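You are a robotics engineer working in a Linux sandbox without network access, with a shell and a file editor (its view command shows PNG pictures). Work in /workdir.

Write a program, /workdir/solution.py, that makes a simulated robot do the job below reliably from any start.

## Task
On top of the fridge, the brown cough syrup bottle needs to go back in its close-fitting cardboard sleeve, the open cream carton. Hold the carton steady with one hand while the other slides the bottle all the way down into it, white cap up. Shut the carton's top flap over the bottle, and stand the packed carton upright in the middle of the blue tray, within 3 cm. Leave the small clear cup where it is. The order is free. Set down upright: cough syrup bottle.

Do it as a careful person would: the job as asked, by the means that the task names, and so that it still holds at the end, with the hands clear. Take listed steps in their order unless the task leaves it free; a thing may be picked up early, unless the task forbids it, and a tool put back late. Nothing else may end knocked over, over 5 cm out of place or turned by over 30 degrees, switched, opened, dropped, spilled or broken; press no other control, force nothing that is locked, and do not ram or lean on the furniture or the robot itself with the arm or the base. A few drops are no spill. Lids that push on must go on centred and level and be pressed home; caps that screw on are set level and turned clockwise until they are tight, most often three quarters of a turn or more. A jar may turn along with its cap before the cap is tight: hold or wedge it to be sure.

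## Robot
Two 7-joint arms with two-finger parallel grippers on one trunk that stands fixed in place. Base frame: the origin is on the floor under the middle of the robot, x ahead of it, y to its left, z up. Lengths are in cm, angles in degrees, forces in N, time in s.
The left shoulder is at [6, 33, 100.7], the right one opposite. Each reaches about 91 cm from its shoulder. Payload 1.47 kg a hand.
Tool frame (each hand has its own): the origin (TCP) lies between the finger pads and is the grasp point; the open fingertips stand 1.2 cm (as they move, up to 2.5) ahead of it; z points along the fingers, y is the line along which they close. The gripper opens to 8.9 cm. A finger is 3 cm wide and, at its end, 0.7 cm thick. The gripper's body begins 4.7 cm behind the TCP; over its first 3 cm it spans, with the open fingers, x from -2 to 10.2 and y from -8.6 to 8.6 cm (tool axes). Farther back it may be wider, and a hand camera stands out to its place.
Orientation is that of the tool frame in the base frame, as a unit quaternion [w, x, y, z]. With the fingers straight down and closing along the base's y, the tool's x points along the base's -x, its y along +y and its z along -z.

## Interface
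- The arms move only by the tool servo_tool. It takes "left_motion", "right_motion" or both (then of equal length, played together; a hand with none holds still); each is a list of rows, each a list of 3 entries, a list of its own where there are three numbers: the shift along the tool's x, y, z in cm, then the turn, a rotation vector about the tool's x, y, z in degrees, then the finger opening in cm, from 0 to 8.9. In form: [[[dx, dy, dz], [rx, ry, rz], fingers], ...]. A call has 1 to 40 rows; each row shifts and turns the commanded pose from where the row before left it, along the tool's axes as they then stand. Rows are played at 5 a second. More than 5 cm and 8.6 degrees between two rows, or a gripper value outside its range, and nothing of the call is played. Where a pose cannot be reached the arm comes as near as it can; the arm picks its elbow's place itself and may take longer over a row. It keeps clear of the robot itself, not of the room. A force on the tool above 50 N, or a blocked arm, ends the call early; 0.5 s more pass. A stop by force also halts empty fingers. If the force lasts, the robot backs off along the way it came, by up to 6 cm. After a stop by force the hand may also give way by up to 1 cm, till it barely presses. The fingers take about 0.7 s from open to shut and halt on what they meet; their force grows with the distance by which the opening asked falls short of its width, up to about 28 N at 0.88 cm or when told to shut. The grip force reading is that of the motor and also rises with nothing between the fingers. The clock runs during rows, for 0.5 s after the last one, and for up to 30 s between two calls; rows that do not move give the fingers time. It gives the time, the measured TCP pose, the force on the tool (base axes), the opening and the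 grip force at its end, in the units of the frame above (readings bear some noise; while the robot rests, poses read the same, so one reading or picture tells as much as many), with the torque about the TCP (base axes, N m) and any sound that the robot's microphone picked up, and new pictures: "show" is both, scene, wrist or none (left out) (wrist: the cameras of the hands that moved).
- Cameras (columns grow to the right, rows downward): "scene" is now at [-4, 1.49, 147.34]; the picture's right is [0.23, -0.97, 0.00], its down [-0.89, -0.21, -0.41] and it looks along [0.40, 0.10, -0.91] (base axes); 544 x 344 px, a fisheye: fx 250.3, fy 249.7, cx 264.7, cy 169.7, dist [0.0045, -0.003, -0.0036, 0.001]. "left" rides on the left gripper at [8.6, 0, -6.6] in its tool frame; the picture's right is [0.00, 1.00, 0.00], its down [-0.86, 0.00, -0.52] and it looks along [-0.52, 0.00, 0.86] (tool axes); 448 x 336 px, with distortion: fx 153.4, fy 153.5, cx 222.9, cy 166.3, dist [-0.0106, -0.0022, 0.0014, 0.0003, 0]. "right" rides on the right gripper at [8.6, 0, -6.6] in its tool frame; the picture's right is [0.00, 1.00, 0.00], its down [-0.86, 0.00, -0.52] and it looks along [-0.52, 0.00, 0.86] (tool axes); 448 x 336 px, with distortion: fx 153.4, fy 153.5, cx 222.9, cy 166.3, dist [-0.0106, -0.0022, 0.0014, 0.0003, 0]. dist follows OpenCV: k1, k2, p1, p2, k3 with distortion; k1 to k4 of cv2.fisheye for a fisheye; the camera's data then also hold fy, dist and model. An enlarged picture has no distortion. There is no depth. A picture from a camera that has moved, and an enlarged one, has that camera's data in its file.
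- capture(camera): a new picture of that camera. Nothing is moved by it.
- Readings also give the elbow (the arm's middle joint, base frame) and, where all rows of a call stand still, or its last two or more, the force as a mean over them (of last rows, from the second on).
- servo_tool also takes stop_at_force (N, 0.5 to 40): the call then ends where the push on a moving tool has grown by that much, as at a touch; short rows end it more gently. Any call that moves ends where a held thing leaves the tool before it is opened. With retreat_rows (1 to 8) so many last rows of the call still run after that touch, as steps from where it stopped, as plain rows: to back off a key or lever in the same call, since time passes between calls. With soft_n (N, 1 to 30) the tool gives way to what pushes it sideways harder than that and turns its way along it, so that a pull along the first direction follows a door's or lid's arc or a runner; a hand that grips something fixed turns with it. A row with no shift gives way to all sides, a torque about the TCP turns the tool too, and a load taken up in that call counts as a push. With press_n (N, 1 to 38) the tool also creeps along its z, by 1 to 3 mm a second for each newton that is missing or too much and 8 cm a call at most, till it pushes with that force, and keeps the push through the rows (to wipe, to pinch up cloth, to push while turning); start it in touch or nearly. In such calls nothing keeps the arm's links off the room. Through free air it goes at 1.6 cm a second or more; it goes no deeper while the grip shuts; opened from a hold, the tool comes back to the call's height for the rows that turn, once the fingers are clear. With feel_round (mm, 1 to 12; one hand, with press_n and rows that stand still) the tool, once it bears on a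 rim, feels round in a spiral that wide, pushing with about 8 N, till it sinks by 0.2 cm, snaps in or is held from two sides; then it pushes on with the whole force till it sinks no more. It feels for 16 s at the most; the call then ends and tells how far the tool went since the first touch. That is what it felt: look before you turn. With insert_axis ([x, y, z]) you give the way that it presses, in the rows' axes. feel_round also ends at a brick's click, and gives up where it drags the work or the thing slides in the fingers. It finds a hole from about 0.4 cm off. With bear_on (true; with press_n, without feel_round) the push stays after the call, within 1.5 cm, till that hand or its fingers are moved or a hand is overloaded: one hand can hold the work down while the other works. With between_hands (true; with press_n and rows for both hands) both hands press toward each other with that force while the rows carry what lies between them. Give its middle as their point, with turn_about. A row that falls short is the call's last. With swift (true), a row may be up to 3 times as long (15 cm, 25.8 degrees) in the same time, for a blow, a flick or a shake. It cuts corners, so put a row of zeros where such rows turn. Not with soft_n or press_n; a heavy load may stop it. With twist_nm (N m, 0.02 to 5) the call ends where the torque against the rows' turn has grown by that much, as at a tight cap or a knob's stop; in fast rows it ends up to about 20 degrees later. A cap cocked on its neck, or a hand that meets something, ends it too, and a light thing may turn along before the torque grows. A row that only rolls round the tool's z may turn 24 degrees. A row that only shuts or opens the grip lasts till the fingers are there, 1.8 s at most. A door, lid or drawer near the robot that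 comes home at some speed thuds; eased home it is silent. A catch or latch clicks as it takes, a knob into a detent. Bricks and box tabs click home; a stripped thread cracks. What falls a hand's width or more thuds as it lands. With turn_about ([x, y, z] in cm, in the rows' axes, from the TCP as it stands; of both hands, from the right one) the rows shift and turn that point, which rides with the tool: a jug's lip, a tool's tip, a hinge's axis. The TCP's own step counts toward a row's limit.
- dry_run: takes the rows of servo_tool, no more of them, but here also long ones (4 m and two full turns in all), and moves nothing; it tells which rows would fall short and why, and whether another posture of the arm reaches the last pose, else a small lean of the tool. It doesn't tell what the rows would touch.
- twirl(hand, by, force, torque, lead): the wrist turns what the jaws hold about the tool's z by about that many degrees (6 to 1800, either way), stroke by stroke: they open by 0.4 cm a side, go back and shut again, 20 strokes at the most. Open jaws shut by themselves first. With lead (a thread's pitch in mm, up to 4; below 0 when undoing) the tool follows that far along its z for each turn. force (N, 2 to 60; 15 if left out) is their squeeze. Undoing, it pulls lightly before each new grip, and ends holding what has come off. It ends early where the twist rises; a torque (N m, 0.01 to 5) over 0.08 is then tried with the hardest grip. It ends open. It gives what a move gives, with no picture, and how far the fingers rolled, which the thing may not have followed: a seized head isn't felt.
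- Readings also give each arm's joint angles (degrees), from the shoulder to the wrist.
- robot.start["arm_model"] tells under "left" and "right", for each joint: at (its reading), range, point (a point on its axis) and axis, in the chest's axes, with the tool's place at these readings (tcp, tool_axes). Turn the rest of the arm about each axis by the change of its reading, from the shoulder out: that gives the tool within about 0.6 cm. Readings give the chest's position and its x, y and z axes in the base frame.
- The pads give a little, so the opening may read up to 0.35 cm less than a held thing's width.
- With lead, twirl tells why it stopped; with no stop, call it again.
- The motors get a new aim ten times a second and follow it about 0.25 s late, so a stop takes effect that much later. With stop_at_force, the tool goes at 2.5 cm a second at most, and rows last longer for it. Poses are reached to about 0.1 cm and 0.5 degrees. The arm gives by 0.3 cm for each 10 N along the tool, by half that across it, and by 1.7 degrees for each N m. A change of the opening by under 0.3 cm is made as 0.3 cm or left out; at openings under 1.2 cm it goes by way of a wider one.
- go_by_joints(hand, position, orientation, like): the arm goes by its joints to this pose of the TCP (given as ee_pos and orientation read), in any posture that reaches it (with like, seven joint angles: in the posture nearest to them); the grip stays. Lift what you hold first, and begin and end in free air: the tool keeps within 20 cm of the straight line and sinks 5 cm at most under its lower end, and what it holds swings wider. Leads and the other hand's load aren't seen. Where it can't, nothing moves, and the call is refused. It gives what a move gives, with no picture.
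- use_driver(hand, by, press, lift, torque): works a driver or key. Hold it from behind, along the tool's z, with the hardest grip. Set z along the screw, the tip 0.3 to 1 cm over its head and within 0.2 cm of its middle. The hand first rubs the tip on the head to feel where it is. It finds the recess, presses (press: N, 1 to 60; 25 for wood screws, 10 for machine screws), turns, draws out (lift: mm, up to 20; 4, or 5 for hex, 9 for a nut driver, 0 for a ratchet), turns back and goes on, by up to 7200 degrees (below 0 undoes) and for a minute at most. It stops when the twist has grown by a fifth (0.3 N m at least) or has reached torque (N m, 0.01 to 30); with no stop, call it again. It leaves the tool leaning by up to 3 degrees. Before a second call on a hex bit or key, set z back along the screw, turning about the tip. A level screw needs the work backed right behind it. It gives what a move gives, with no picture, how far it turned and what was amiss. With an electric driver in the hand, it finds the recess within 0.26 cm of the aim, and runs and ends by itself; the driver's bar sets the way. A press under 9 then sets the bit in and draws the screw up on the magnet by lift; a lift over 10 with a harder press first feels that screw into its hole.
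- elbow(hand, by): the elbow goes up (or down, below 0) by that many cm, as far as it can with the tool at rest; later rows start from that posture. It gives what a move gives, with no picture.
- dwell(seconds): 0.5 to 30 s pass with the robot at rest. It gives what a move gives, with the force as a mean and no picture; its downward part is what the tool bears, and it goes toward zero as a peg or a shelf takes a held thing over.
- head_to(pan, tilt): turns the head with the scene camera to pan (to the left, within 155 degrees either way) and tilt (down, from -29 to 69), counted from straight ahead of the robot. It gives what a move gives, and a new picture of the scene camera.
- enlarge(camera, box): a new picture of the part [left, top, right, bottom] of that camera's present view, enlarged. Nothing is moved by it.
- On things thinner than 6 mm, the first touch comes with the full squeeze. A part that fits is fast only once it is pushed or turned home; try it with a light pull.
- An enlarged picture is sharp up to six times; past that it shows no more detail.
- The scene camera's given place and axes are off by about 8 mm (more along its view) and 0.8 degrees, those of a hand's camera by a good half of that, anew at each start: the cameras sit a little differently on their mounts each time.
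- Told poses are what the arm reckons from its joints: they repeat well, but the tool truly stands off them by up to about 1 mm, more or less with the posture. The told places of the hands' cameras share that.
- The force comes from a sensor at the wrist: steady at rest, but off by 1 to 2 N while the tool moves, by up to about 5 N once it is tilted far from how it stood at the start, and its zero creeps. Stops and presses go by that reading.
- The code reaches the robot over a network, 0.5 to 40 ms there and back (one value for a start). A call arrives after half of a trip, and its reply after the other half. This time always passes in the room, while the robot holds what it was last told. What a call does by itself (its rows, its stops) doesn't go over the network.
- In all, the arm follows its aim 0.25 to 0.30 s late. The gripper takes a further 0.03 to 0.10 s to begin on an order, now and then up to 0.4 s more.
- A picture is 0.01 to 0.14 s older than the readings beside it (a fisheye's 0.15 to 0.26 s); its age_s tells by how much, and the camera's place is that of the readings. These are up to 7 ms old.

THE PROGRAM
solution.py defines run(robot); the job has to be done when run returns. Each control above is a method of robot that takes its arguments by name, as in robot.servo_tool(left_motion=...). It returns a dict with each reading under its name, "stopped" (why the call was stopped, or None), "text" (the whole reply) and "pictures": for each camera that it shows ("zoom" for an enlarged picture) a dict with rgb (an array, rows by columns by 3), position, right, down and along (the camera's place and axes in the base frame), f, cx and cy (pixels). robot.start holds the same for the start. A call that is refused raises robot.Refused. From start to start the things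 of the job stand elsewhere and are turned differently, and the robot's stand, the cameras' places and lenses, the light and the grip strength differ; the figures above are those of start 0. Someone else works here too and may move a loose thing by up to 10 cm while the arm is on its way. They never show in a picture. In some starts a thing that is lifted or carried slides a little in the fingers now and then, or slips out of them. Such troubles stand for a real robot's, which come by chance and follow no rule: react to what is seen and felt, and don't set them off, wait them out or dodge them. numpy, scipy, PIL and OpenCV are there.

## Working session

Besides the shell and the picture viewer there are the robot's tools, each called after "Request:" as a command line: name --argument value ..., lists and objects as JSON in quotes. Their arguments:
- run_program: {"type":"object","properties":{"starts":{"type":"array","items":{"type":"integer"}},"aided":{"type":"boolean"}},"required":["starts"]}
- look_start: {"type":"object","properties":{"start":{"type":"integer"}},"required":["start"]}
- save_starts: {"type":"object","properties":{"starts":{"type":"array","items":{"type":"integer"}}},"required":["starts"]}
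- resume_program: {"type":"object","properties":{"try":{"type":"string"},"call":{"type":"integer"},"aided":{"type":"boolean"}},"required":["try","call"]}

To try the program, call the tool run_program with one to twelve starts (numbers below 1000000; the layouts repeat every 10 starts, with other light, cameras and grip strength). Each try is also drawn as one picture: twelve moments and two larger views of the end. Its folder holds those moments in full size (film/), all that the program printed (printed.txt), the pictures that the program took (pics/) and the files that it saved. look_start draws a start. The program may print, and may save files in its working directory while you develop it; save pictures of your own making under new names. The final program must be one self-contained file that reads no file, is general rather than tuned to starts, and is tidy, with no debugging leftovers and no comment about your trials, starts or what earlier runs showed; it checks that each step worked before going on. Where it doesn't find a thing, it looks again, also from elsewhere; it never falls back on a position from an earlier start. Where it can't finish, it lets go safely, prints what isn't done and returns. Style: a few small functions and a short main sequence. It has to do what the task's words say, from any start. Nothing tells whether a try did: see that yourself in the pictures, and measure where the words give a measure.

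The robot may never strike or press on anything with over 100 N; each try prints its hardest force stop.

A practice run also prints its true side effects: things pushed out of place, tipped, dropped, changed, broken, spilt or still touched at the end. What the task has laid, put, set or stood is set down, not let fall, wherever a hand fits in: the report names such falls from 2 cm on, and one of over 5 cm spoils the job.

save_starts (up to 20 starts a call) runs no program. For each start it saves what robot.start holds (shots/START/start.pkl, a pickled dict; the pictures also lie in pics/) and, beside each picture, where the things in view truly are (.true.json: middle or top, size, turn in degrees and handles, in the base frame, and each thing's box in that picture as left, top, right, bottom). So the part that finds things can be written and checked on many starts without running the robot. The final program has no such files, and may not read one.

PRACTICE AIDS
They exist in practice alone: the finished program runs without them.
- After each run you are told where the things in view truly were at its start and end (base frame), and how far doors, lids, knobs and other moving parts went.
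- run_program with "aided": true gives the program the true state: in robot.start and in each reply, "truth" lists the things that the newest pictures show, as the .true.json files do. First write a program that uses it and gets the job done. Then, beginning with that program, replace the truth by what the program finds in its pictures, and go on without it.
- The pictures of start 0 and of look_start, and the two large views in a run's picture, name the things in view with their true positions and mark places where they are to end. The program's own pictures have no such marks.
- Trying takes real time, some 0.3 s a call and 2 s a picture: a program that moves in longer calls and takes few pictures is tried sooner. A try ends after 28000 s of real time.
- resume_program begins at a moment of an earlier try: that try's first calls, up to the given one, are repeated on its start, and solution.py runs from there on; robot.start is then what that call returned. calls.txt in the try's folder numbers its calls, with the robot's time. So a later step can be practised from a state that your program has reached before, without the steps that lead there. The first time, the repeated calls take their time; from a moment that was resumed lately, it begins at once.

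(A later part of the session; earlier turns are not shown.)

Request:
run_program --starts '[0,1,2,3,4,5,7,8,9]' --aided true

```text
start 0: the program ran to its end; ended at 129 s after 77 calls; force stops 0; side effects: none; picture: runs/009_start0/film.png
truly, at the start (base frame, cm): cough syrup bottle middle [47.6, 24.0, 89.8], turned 179.0 degrees; opened cough syrup carton middle [64.6, -22.9, 90.3], turned 29.0 degrees; opened cough syrup carton top [64.6, -22.9, 85.3], turned 29.0 degrees; cough syrup carton flap middle [62.8, -19.6, 97.6], turned to 125.0 degrees (shut 0.0, open 170.0); blue stock tray top [63.4, 0.6, 85.3], turned -33.0 degrees; lid middle [47.6, 24.0, 94.2], turned 179.0 degrees; dosing cup middle [55.0, 26.8, 87.1], turned -180.0 degrees; blue stock tray middle [63.4, 0.6, 87.5], turned -33.0 degrees
truly, at the end (base frame, cm): cough syrup bottle middle [63.5, 0.7, 90.6], turned -123.0 degrees; opened cough syrup carton middle [63.4, 0.7, 90.7], turned -60.0 degrees; opened cough syrup carton top [63.4, 0.7, 85.7], turned -60.0 degrees; cough syrup carton flap middle [63.4, 0.7, 96.2], turned to -0.0 degrees (shut 0.0, open 170.0); blue stock tray top [63.4, 0.6, 85.3], turned -33.0 degrees; dosing cup middle [55.0, 26.8, 87.1], turned -180.0 degrees
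truly, parts that move: cough syrup carton flap turns from 0 (shut) to 170 (open) degrees: 125 at the start, -0 to 125.4 on the way, -0 at the end; top supply chest drawer slides from 0 (shut) to 445 (open) mm: 0 at the start, 0 to 0 on the way, 0 at the end; light switch rocker turns from -7 (shut) to 7 (open) degrees: 7 at the start, 7 to 7 on the way, 7 at the end
done

start 1: the program ran to its end; ended at 157 s after 97 calls; force stops 0; side effects: none; picture: runs/009_start1/film.png
truly, at the start (base frame, cm): cough syrup bottle middle [51.7, 18.2, 89.8], turned -138.0 degrees; opened cough syrup carton middle [48.6, 5.4, 90.3], turned 96.0 degrees; opened cough syrup carton top [48.6, 5.4, 85.3], turned 96.0 degrees; cough syrup carton flap middle [44.9, 5.0, 97.6], turned to 125.0 degrees (shut 0.0, open 170.0); blue stock tray top [72.7, 16.5, 85.3], turned -74.0 degrees; lid middle [51.7, 18.2, 94.2], turned -138.0 degrees; dosing cup middle [50.0, 26.0, 87.1], turned -180.0 degrees
truly, at the end (base frame, cm): cough syrup bottle middle [73.0, 16.5, 90.6], turned -42.0 degrees; opened cough syrup carton middle [73.0, 16.5, 90.7], turned -14.0 degrees; opened cough syrup carton top [73.0, 16.5, 85.7], turned -14.0 degrees; cough syrup carton flap middle [73.0, 16.5, 96.2], turned to -0.0 degrees (shut 0.0, open 170.0); blue stock tray top [72.7, 16.5, 85.3], turned -74.0 degrees; dosing cup middle [50.0, 26.0, 87.1], turned -180.0 degrees
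truly, parts that move: cough syrup carton flap turns from 0 (shut) to 170 (open) degrees: 125 at the start, -0 to 125.5 on the way, -0 at the end; light switch rocker turns from -7 (shut) to 7 (open) degrees: 7 at the start, 7 to 7 on the way, 7 at the end; door lever turns from 0 (shut) to 40 (open) degrees: -0 at the start, -0 to -0 on the way, -0 at the end
trouble: stopped in row 5 (left hand): the held thing left the tool; the commanded pose is now the measured one
done

start 2: the program ran to its end; ended at 144 s after 89 calls; force stops 0; side effects: none; picture: runs/009_start2/film.png
truly, at the start (base frame, cm): cough syrup bottle middle [62.3, 7.9, 89.8], turned -168.0 degrees; opened cough syrup carton middle [40.6, -19.8, 90.3], turned -159.0 degrees; opened cough syrup carton top [40.6, -19.8, 85.3], turned -159.0 degrees; cough syrup carton flap middle [42.0, -23.3, 97.6], turned to 125.0 degrees (shut 0.0, open 170.0); blue stock tray top [74.4, -16.8, 85.3], turned -87.0 degrees; lid middle [62.3, 7.9, 94.2], turned -168.0 degrees; dosing cup middle [50.0, 7.4, 87.1], turned -180.0 degrees
truly, at the end (base frame, cm): cough syrup bottle middle [74.4, -16.7, 90.6], turned -126.0 degrees; opened cough syrup carton middle [74.4, -16.8, 90.7], turned -76.0 degrees; opened cough syrup carton top [74.4, -16.8, 85.7], turned -76.0 degrees; cough syrup carton flap middle [74.4, -16.8, 96.2], turned to -0.0 degrees (shut 0.0, open 170.0); blue stock tray top [74.4, -16.8, 85.3], turned -87.0 degrees
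truly, parts that move: cough syrup carton flap turns from 0 (shut) to 170 (open) degrees: 125 at the start, -0 to 125.4 on the way, -0 at the end
done

start 3: the program ran to its end; ended at 129 s after 75 calls; force stops 0; side effects: none; picture: runs/009_start3/film.png
truly, at the start (base frame, cm): cough syrup bottle middle [63.3, 26.4, 89.8], turned 177.0 degrees; opened cough syrup carton middle [57.4, -12.3, 90.3], turned -63.0 degrees; opened cough syrup carton top [57.4, -12.3, 85.3], turned -63.0 degrees; cough syrup carton flap middle [60.7, -10.5, 97.6], turned to 125.0 degrees (shut 0.0, open 170.0); blue stock tray top [75.4, 6.9, 85.3], turned 70.0 degrees
truly, at the end (base frame, cm): cough syrup bottle middle [75.4, 6.9, 90.6], turned 178.0 degrees; opened cough syrup carton middle [75.4, 6.9, 90.7], turned -60.0 degrees; opened cough syrup carton top [75.4, 6.9, 85.7], turned -60.0 degrees; cough syrup carton flap middle [75.4, 6.9, 96.2], turned to -0.0 degrees (shut 0.0, open 170.0); blue stock tray top [75.4, 6.9, 85.3], turned 70.0 degrees
truly, parts that move: cough syrup carton flap turns from 0 (shut) to 170 (open) degrees: 125 at the start, -0 to 125.4 on the way, -0 at the end; light switch rocker turns from -7 (shut) to 7 (open) degrees: 7 at the start, 7 to 7 on the way, 7 at the end
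done

start 4: the program ran to its end; ended at 158 s after 89 calls; force stops 0; side effects: none; picture: runs/009_start4/film.png
truly, at the start (base frame, cm): cough syrup bottle middle [50.5, -0.2, 89.8], turned -32.0 degrees; opened cough syrup carton middle [61.6, -22.0, 90.3], turned 92.0 degrees; opened cough syrup carton top [61.6, -22.0, 85.3], turned 92.0 degrees; cough syrup carton flap middle [57.9, -22.1, 97.6], turned to 125.0 degrees (shut 0.0, open 170.0); blue stock tray top [83.4, 9.2, 85.3], turned -166.0 degrees; lid middle [50.5, -0.2, 94.2], turned -32.0 degrees; dosing cup middle [62.9, 22.0, 87.1], turned -180.0 degrees
truly, at the end (base frame, cm): cough syrup bottle middle [83.5, 9.3, 90.6], turned 154.0 degrees; opened cough syrup carton middle [83.4, 9.3, 90.7], turned -17.0 degrees; opened cough syrup carton top [83.4, 9.3, 85.7], turned -17.0 degrees; cough syrup carton flap middle [83.4, 9.3, 96.2], turned to -0.0 degrees (shut 0.0, open 170.0); blue stock tray top [83.4, 9.2, 85.3], turned -166.0 degrees
truly, parts that move: cough syrup carton flap turns from 0 (shut) to 170 (open) degrees: 125 at the start, -0 to 125.4 on the way, -0 at the end; top supply chest drawer slides from 0 (shut) to 445 (open) mm: 0 at the start, 0 to 0 on the way, 0 at the end; door lever turns from 0 (shut) to 40 (open) degrees: -0 at the start, -0 to -0 on the way, -0 at the end
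done

start 5: the program ran to its end; ended at 125 s after 75 calls; force stops 0; side effects: none; picture: runs/009_start5/film.png
truly, at the start (base frame, cm): cough syrup bottle middle [61.0, 20.9, 89.8], turned 6.0 degrees; opened cough syrup carton middle [42.2, -16.6, 90.3], turned 155.0 degrees; opened cough syrup carton top [42.2, -16.6, 85.3], turned 155.0 degrees; cough syrup carton flap middle [40.6, -20.0, 97.6], turned to 125.0 degrees (shut 0.0, open 170.0); blue stock tray top [61.9, -8.3, 85.3], turned -11.0 degrees; lid middle [61.0, 20.9, 94.2], turned 6.0 degrees; dosing cup middle [51.9, 22.0, 87.1], turned -180.0 degrees; blue stock tray middle [61.9, -8.3, 87.5], turned -11.0 degrees
truly, at the end (base frame, cm): cough syrup bottle middle [62.0, -8.4, 90.6], turned 50.0 degrees; opened cough syrup carton middle [62.0, -8.3, 90.7], turned -66.0 degrees; opened cough syrup carton top [62.0, -8.3, 85.7], turned -66.0 degrees; cough syrup carton flap middle [62.0, -8.3, 96.2], turned to -0.0 degrees (shut 0.0, open 170.0); blue stock tray top [61.9, -8.3, 85.3], turned -11.0 degrees; dosing cup middle [51.9, 22.0, 87.1], turned -180.0 degrees
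truly, parts that move: cough syrup carton flap turns from 0 (shut) to 170 (open) degrees: 125 at the start, -0 to 125.4 on the way, -0 at the end; door lever turns from 0 (shut) to 40 (open) degrees: -0 at the start, -0 to -0 on the way, -0 at the end
done

start 7: the program ran to its end; ended at 158 s after 89 calls; force stops 0; side effects: none; picture: runs/009_start7/film.png
truly, at the start (base frame, cm): cough syrup bottle middle [49.2, -2.7, 89.8], turned -83.0 degrees; opened cough syrup carton middle [70.7, -17.9, 90.3], turned 27.0 degrees; opened cough syrup carton top [70.7, -17.9, 85.3], turned 27.0 degrees; cough syrup carton flap middle [69.0, -14.5, 97.6], turned to 125.0 degrees (shut 0.0, open 170.0); blue stock tray top [80.4, 2.0, 85.3], turned -180.0 degrees; lid middle [49.2, -2.7, 94.2], turned -83.0 degrees; dosing cup middle [63.4, 22.0, 87.1], turned -180.0 degrees
truly, at the end (base frame, cm): cough syrup bottle middle [80.3, 2.0, 90.6], turned 52.0 degrees; opened cough syrup carton middle [80.4, 1.9, 90.7], turned -23.0 degrees; opened cough syrup carton top [80.4, 1.9, 85.7], turned -23.0 degrees; cough syrup carton flap middle [80.4, 1.9, 96.2], turned to -0.0 degrees (shut 0.0, open 170.0); blue stock tray top [80.4, 2.0, 85.3], turned -180.0 degrees
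truly, parts that move: cough syrup carton flap turns from 0 (shut) to 170 (open) degrees: 125 at the start, -0 to 125.4 on the way, -0 at the end; top supply chest drawer slides from 0 (shut) to 445 (open) mm: 0 at the start, 0 to 0 on the way, 0 at the end
done

start 8: the program ran to its end; ended at 130 s after 77 calls; force stops 0; side effects: none; picture: runs/009_start8/film.png
truly, at the start (base frame, cm): cough syrup bottle middle [45.1, 13.5, 89.8], turned -114.0 degrees; opened cough syrup carton middle [49.6, -13.8, 90.3], turned 126.0 degrees; opened cough syrup carton top [49.6, -13.8, 85.3], turned 126.0 degrees; cough syrup carton flap middle [46.6, -16.0, 97.6], turned to 125.0 degrees (shut 0.0, open 170.0); blue stock tray top [76.4, 3.1, 85.3], turned 86.0 degrees; lid middle [45.1, 13.5, 94.2], turned -114.0 degrees; dosing cup middle [55.0, 7.8, 87.1], turned -180.0 degrees
truly, at the end (base frame, cm): cough syrup bottle middle [76.4, 3.3, 90.6], turned -37.0 degrees; opened cough syrup carton middle [76.5, 3.1, 90.7], turned -23.0 degrees; opened cough syrup carton top [76.5, 3.1, 85.7], turned -23.0 degrees; cough syrup carton flap middle [76.5, 3.1, 96.2], turned to -0.0 degrees (shut 0.0, open 170.0); blue stock tray top [76.4, 3.1, 85.3], turned 86.0 degrees
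truly, parts that move: cough syrup carton flap turns from 0 (shut) to 170 (open) degrees: 125 at the start, -0 to 125.4 on the way, -0 at the end; light switch rocker turns from -7 (shut) to 7 (open) degrees: 7 at the start, 7 to 7 on the way, 7 at the end
done

start 9: the program ran to its end; ended at 159 s after 91 calls; force stops 0; side effects: none; picture: runs/009_start9/film.png
truly, at the start (base frame, cm): cough syrup bottle middle [83.7, 21.2, 89.8], turned -129.0 degrees; opened cough syrup carton middle [65.6, 10.9, 90.3], turned 54.0 degrees; opened cough syrup carton top [65.6, 10.9, 85.3], turned 54.0 degrees; cough syrup carton flap middle [62.6, 13.1, 97.6], turned to 125.0 degrees (shut 0.0, open 170.0); blue stock tray top [81.4, -2.9, 85.3], turned -176.0 degrees; blue stock tray middle [81.4, -2.9, 87.5], turned -176.0 degrees; dosing cup middle [66.2, 22.0, 87.1], turned -180.0 degrees
truly, at the end (base frame, cm): cough syrup bottle middle [81.4, -3.0, 90.6], turned -89.0 degrees; opened cough syrup carton middle [81.4, -2.9, 90.7], turned -68.0 degrees; opened cough syrup carton top [81.4, -2.9, 85.7], turned -68.0 degrees; cough syrup carton flap middle [81.4, -2.9, 96.2], turned to -0.0 degrees (shut 0.0, open 170.0); blue stock tray top [81.4, -2.9, 85.3], turned -176.0 degrees
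truly, parts that move: cough syrup carton flap turns from 0 (shut) to 170 (open) degrees: 125 at the start, -0 to 125.4 on the way, -0 at the end; light switch rocker turns from -7 (shut) to 7 (open) degrees: 7 at the start, 7 to 7 on the way, 7 at the end; door lever turns from 0 (shut) to 40 (open) degrees: -0 at the start, -0 to -0 on the way, -0 at the end
done
```

```bash
cd /workdir; for d in runs/009_start*; do echo $d; grep -E "MOVED|left the tool|set_down|dry|PLAN|reach" $d/log.txt | sed 's/ j\[[^]]*\]//; s/array//g' | cut -c1-150; done; grep -A12 "left the tool" runs/009_start1/log.txt | grep SCENE
```

```text
runs/009_start0
PLAN carton ('right', ([ 64.6, -22.9,  94.6, 119. ,   0. ]), ([49.  , 10.53, 94.6 , 30.35,  0.  ]), 7.5) 0.3s
#17 32s set_down<move<bring r [49.06 10.57 94.57] h30 l0.1 F[0.2, -0.1, 0.5] w4.61 g12.7 stopped in row 9 (right hand): TOUCH 
PLAN carton ('right', ([49. , 10.6, 93.1, 31. , 20. ]), ([63.4 ,  0.6 , 93.4 , 30.35, 20.  ]), 7.5) 0.3s
#71 121s set_down<move<bring r [63.43  0.64 93.55] h30 l19.9 F[0.3, -0.3, 0.3] w4.61 g13.4 stopped in row 9 (right hand): TOUCH 
runs/009_start1
PLAN carton ('left', ([48.6,  5.4, 94.6,  6. ,  0. ]), ([  52.82,    3.05,   94.6 , -142.4 ,    0.  ]), 2.5) 0.9s
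#17 31s set_down<move<bring l [52.81  3.   94.63] h218 l-0.1 F[0.4, 0.5, 0.1] w4.61 g14.9 stopped in row 9 (left hand): TOUCH 
#37 61s slide_in<pack l [ 51.66  18.23 104.56] h-22 l0.0 F[-0.2, 0.0, -0.1] w0.0 g21.3 stopped in row 5 (left hand): the held thing left the tool 
PRINT trouble: stopped in row 5 (left hand): the held thing left the tool; the commanded pose is now the measured one
PLAN carton ('left', ([ 52.9,   3.1,  93.1, -52. ,  20. ]), ([ 72.7 ,  16.5 ,  93.4 , -13.88,  20.  ]), 7.5) 0.3s
#91 149s set_down<move<bring l [72.73 16.51 93.81] h-14 l20.2 F[0.1, 1.0, 0.3] w4.61 g15.9 stopped in row 8 (left hand): TOUCH 
runs/009_start2
PLAN carton ('right', ([ 40.6, -19.8,  94.6, -69. ,   0. ]), ([51.73, -4.44, 94.6 , 31.98,  0.  ]), 2.5) 0.6s
#17 30s set_down<move<bring r [51.78 -4.45 94.62] h32 l0.1 F[0.1, 0.0, 0.4] w4.55 g15.4 stopped in row 9 (right hand): TOUCH 
PLAN bottle ('left', ([ 62.3,   7.9,  91. , -18. ,   0. ]), ([ 58.95,  15.52,  91.  , -18.28,   0.  ]), 2.5) 1.6s
#33 54s set_down<move<bring l [59.01 15.55 90.98] h-18 l0.2 F[0.5, 0.0, -0.3] w3.77 g27.6 stopped in row 10 (left hand): TOUCH 
PLAN carton ('right', ([51.7, -4.2, 93.1, 32. , 35. ]), ([ 74.4 , -16.8 ,  93.4 ,  13.31,  35.  ]), 7.5) 0.2s
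#83 136s set_down<move<bring r [ 74.38 -16.83  93.57] h14 l35.0 F[0.5, 0.1, 0.1] w4.55 g15.6 stopped in row 9 (right hand): TOUCH 
runs/009_start3
PLAN carton ('right', ([ 57.4, -12.3,  94.6,  27. ,  20. ]), ([55.  , 15.52, 94.6 , 29.7 , 20.  ]), 7.5) 0.5s
#17 30s set_down<move<bring r [54.99 15.56 95.4 ] h30 l20.0 F[0.1, 0.0, 0.8] w4.6 g12.9 stopped in row 8 (right hand): TOUCH 
#18 32s set_down<move<bring r [55.02 15.64 95.32] h30 l20.0 F[-0.2, -0.4, 0.2] w4.6 g12.6 stopped in row 3 (right hand): TOUCH 
#19 33s set_down<move<bring r [55.04 15.62 95.21] h30 l20.0 F[0.1, -0.4, 0.1] w4.6 g12.8 stopped in row 4 (right hand): TOUCH 
PLAN carton ('right', ([55. , 15.6, 93.1, 30. , 50. ]), ([75.4 ,  6.9 , 93.4 , 29.88, 50.  ]), 7.5) 0.2s
#69 118s set_down<move<bring r [75.34  6.87 93.43] h30 l50.1 F[0.5, -0.2, -0.5] w4.6 g13.8 stopped in row 9 (right hand): TOUCH 
runs/009_start4
PLAN carton ('right', ([ 61.6, -22. ,  94.6,   2. ,   0. ]), ([  56.82,    5.54,   94.6 , -127.82,    0.  ]), 13) 0.6s
#17 32s set_down<move<bring r [56.85  5.55 94.7 ] h232 l0.1 F[0.3, 0.2, 0.2] w4.61 g12.0 stopped in row 9 (right hand): TOUCH 
PLAN bottle ('left', ([  50.5,   -0.2,   91. , -122. ,    0. ]), ([ 54.41,  20.51,  91.  , -14.46,   0.  ]), 18) 0.6s
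#33 64s set_down<move<bring l [54.5  20.45 90.94] h-15 l-0.1 F[0.1, -0.2, -0.1] w3.76 g28.1 stopped in row 9 (left hand): TOUCH 
PLAN carton ('left', ([ 57. ,   5.5,  93.1, -37. ,  50. ]), ([ 83.4 ,   9.2 ,  93.4 , -17.09,  50.  ]), 7.5) 0.3s
#83 148s set_down<move<bring l [83.42  9.25 93.54] h-17 l50.1 F[1.4, 0.4, -0.1] w4.61 g11.6 stopped in row 9 (left hand): TOUCH 
runs/009_start5
PLAN carton ('right', ([  42.2,  -16.6,   94.6, -115. ,    0. ]), ([45.82,  3.05, 94.6 , 42.15,  0.  ]), 2.5) 1.0s
#17 32s set_down<move<bring r [45.87  3.11 94.64] h42 l0.0 F[-0.1, 0.2, 0.7] w4.6 g12.3 stopped in row 9 (right hand): TOUCH 
PLAN carton ('right', ([46. ,  3. , 93.1, 42. , 20. ]), ([61.9 , -8.3 , 93.4 , 23.83, 20.  ]), 7.5) 0.3s
#69 118s set_down<move<bring r [61.94 -8.29 93.69] h24 l19.9 F[-0.2, -0.7, -1.9] w4.6 g13.4 stopped in row 9 (right hand): TOUCH 
runs/009_start7
PLAN carton ('right', ([ 70.7, -17.9,  91. ,  27. ,  65. ]), ([ 57.64,   8.04,  91.  , -36.53,  65.  ]), 7.5) 1.5s
#17 32s set_down<move<bring r [57.6   8.05 91.15] h-36 l65.1 F[0.0, 0.2, 1.2] w4.59 g13.1 stopped in row 9 (right hand): TOUCH 
PLAN bottle ('left', ([ 49.2,  -2.7,  91. , -53. ,   0. ]), ([50.41, 20.51, 91.  ,  9.27,  0.  ]), 13) 0.9s
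#33 63s set_down<move<bring l [50.27 20.44 91.08] h9 l0.0 F[0.3, -0.1, 0.5] w3.75 g27.2 stopped in row 9 (left hand): TOUCH 
PLAN carton ('left', ([ 57.4,   8.4,  93.1, -36. ,  50. ]), ([ 80.4 ,   2.  ,  93.4 , -22.63,  50.  ]), 7.5) 0.3s
#83 147s set_down<move<bring l [80.37  2.   93.54] h-23 l50.0 F[0.6, 0.0, 0.2] w4.59 g15.0 stopped in row 9 (left hand): TOUCH 
runs/009_start8
PLAN carton ('right', ([ 49.6, -13.8,  94.6,  36. ,   0. ]), ([  51.82,   -1.94,   94.6 , -130.87,    0.  ]), 2.5) 0.7s
#17 31s set_down<move<bring r [51.89 -1.9  94.68] h229 l-0.0 F[-0.1, 0.1, 0.6] w4.61 g10.8 stopped in row 9 (right hand): TOUCH 
PLAN carton ('left', ([ 51.8,  -1.9,  93.1, -40. ,  35. ]), ([ 76.4 ,   3.1 ,  93.4 , -23.02,  35.  ]), 7.5) 0.2s
#71 122s set_down<move<bring l [76.41  3.13 93.53] h-23 l35.1 F[1.1, 1.0, 1.2] w4.61 g11.5 stopped in row 9 (left hand): TOUCH 
runs/009_start9
PLAN carton ('left', ([ 65.6,  10.9,  94.6, -36. ,   0. ]), ([  56.82,    5.54,   94.6 , -142.84,    0.  ]), 2.5) 0.6s
#17 33s set_down<move<bring l [56.85  5.51 94.7 ] h217 l-0.0 F[-0.3, 0.2, 0.7] w4.59 g15.0 stopped in row 9 (left hand): TOUCH 
PLAN bottle ('left', ([83.7, 21.2, 91. , -9. , 50. ]), ([ 56.82,  20.51,  91.  , -13.83,  50.  ]), 7.5) 0.4s
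#33 62s set_down<move<bring l [56.79 20.55 91.05] h-14 l50.0 F[-0.7, -0.4, 0.4] w3.72 g28.4 stopped in row 9 (left hand): TOUCH 
PLAN carton ('right', ([56.8,  5.4, 93.1, 37. , 50. ]), ([81.4 , -2.9 , 93.4 , 21.75, 50.  ]), 7.5) 0.3s
#85 149s set_down<move<bring r [81.42 -2.88 93.49] h22 l50.1 F[0.2, -0.2, 0.6] w4.56 g14.5 stopped in row 10 (right hand): TOUCH 
SCENE {'tray': (array([72.7, 16.5]), -74), 'carton': (array([53. ,  3.1]), 38), 'bottle': (array([52.4, 20.1]), -49), 'cup': (array([50., 26.]), -90), 'fridge': (array([68.5,  1.8]), 0)}
```

```bash
cd /workdir; ls runs/009_start3/*.pkl; cat > dev/view.py <<'E'
import sys,pickle,numpy as np
from PIL import Image, ImageDraw
def sheet(ims,labels,cols,w,out='/workdir/pics/m.png'):
    ims=[Image.fromarray(np.asarray(i,np.uint8)) for i in ims]
    ims=[i.resize((w,int(i.height*w/i.width)),Image.LANCZOS) for i in ims]
    h=max(i.height for i in ims)
    W=Image.new('RGB',(w*cols,h*((len(ims)+cols-1)//cols)))
    for k,i in enumerate(ims):
        ImageDraw.Draw(i).text((3,3),labels[k],fill=(255,0,0)); W.paste(i,((k%cols)*w,(k//cols)*h))
    W.save(out)
if __name__=='__main__':
    f=sys.argv[3:]; sheet([pickle.load(open(x,'rb'))['pic']['rgb'] for x in f],[x.split('runs/')[-1] for x in f],int(sys.argv[1]),int(sys.argv[2]))
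E
python3 dev/view.py 4 400 runs/009_start7/d*.pkl
```

```text
runs/009_start3/d01_survey.pkl
runs/009_start3/d02_close.pkl
runs/009_start3/d03_inspect.pkl
runs/009_start3/d04_inspect.pkl
runs/009_start3/d05_survey.pkl
runs/009_start3/d06_close.pkl
runs/009_start3/d07_inspect.pkl
runs/009_start3/d08_inspect.pkl
runs/009_start3/d09_held.pkl
runs/009_start3/d10_inspect.pkl
runs/009_start3/d11_inspect.pkl
runs/009_start3/d12_carried.pkl
runs/009_start3/d13_survey.pkl
runs/009_start3/d14_close.pkl
runs/009_start3/d15_inspect.pkl
runs/009_start3/d16_inspect.pkl
runs/009_start3/d17_inspect.pkl
runs/009_start3/d18_survey.pkl
runs/009_start3/d19_close.pkl
```

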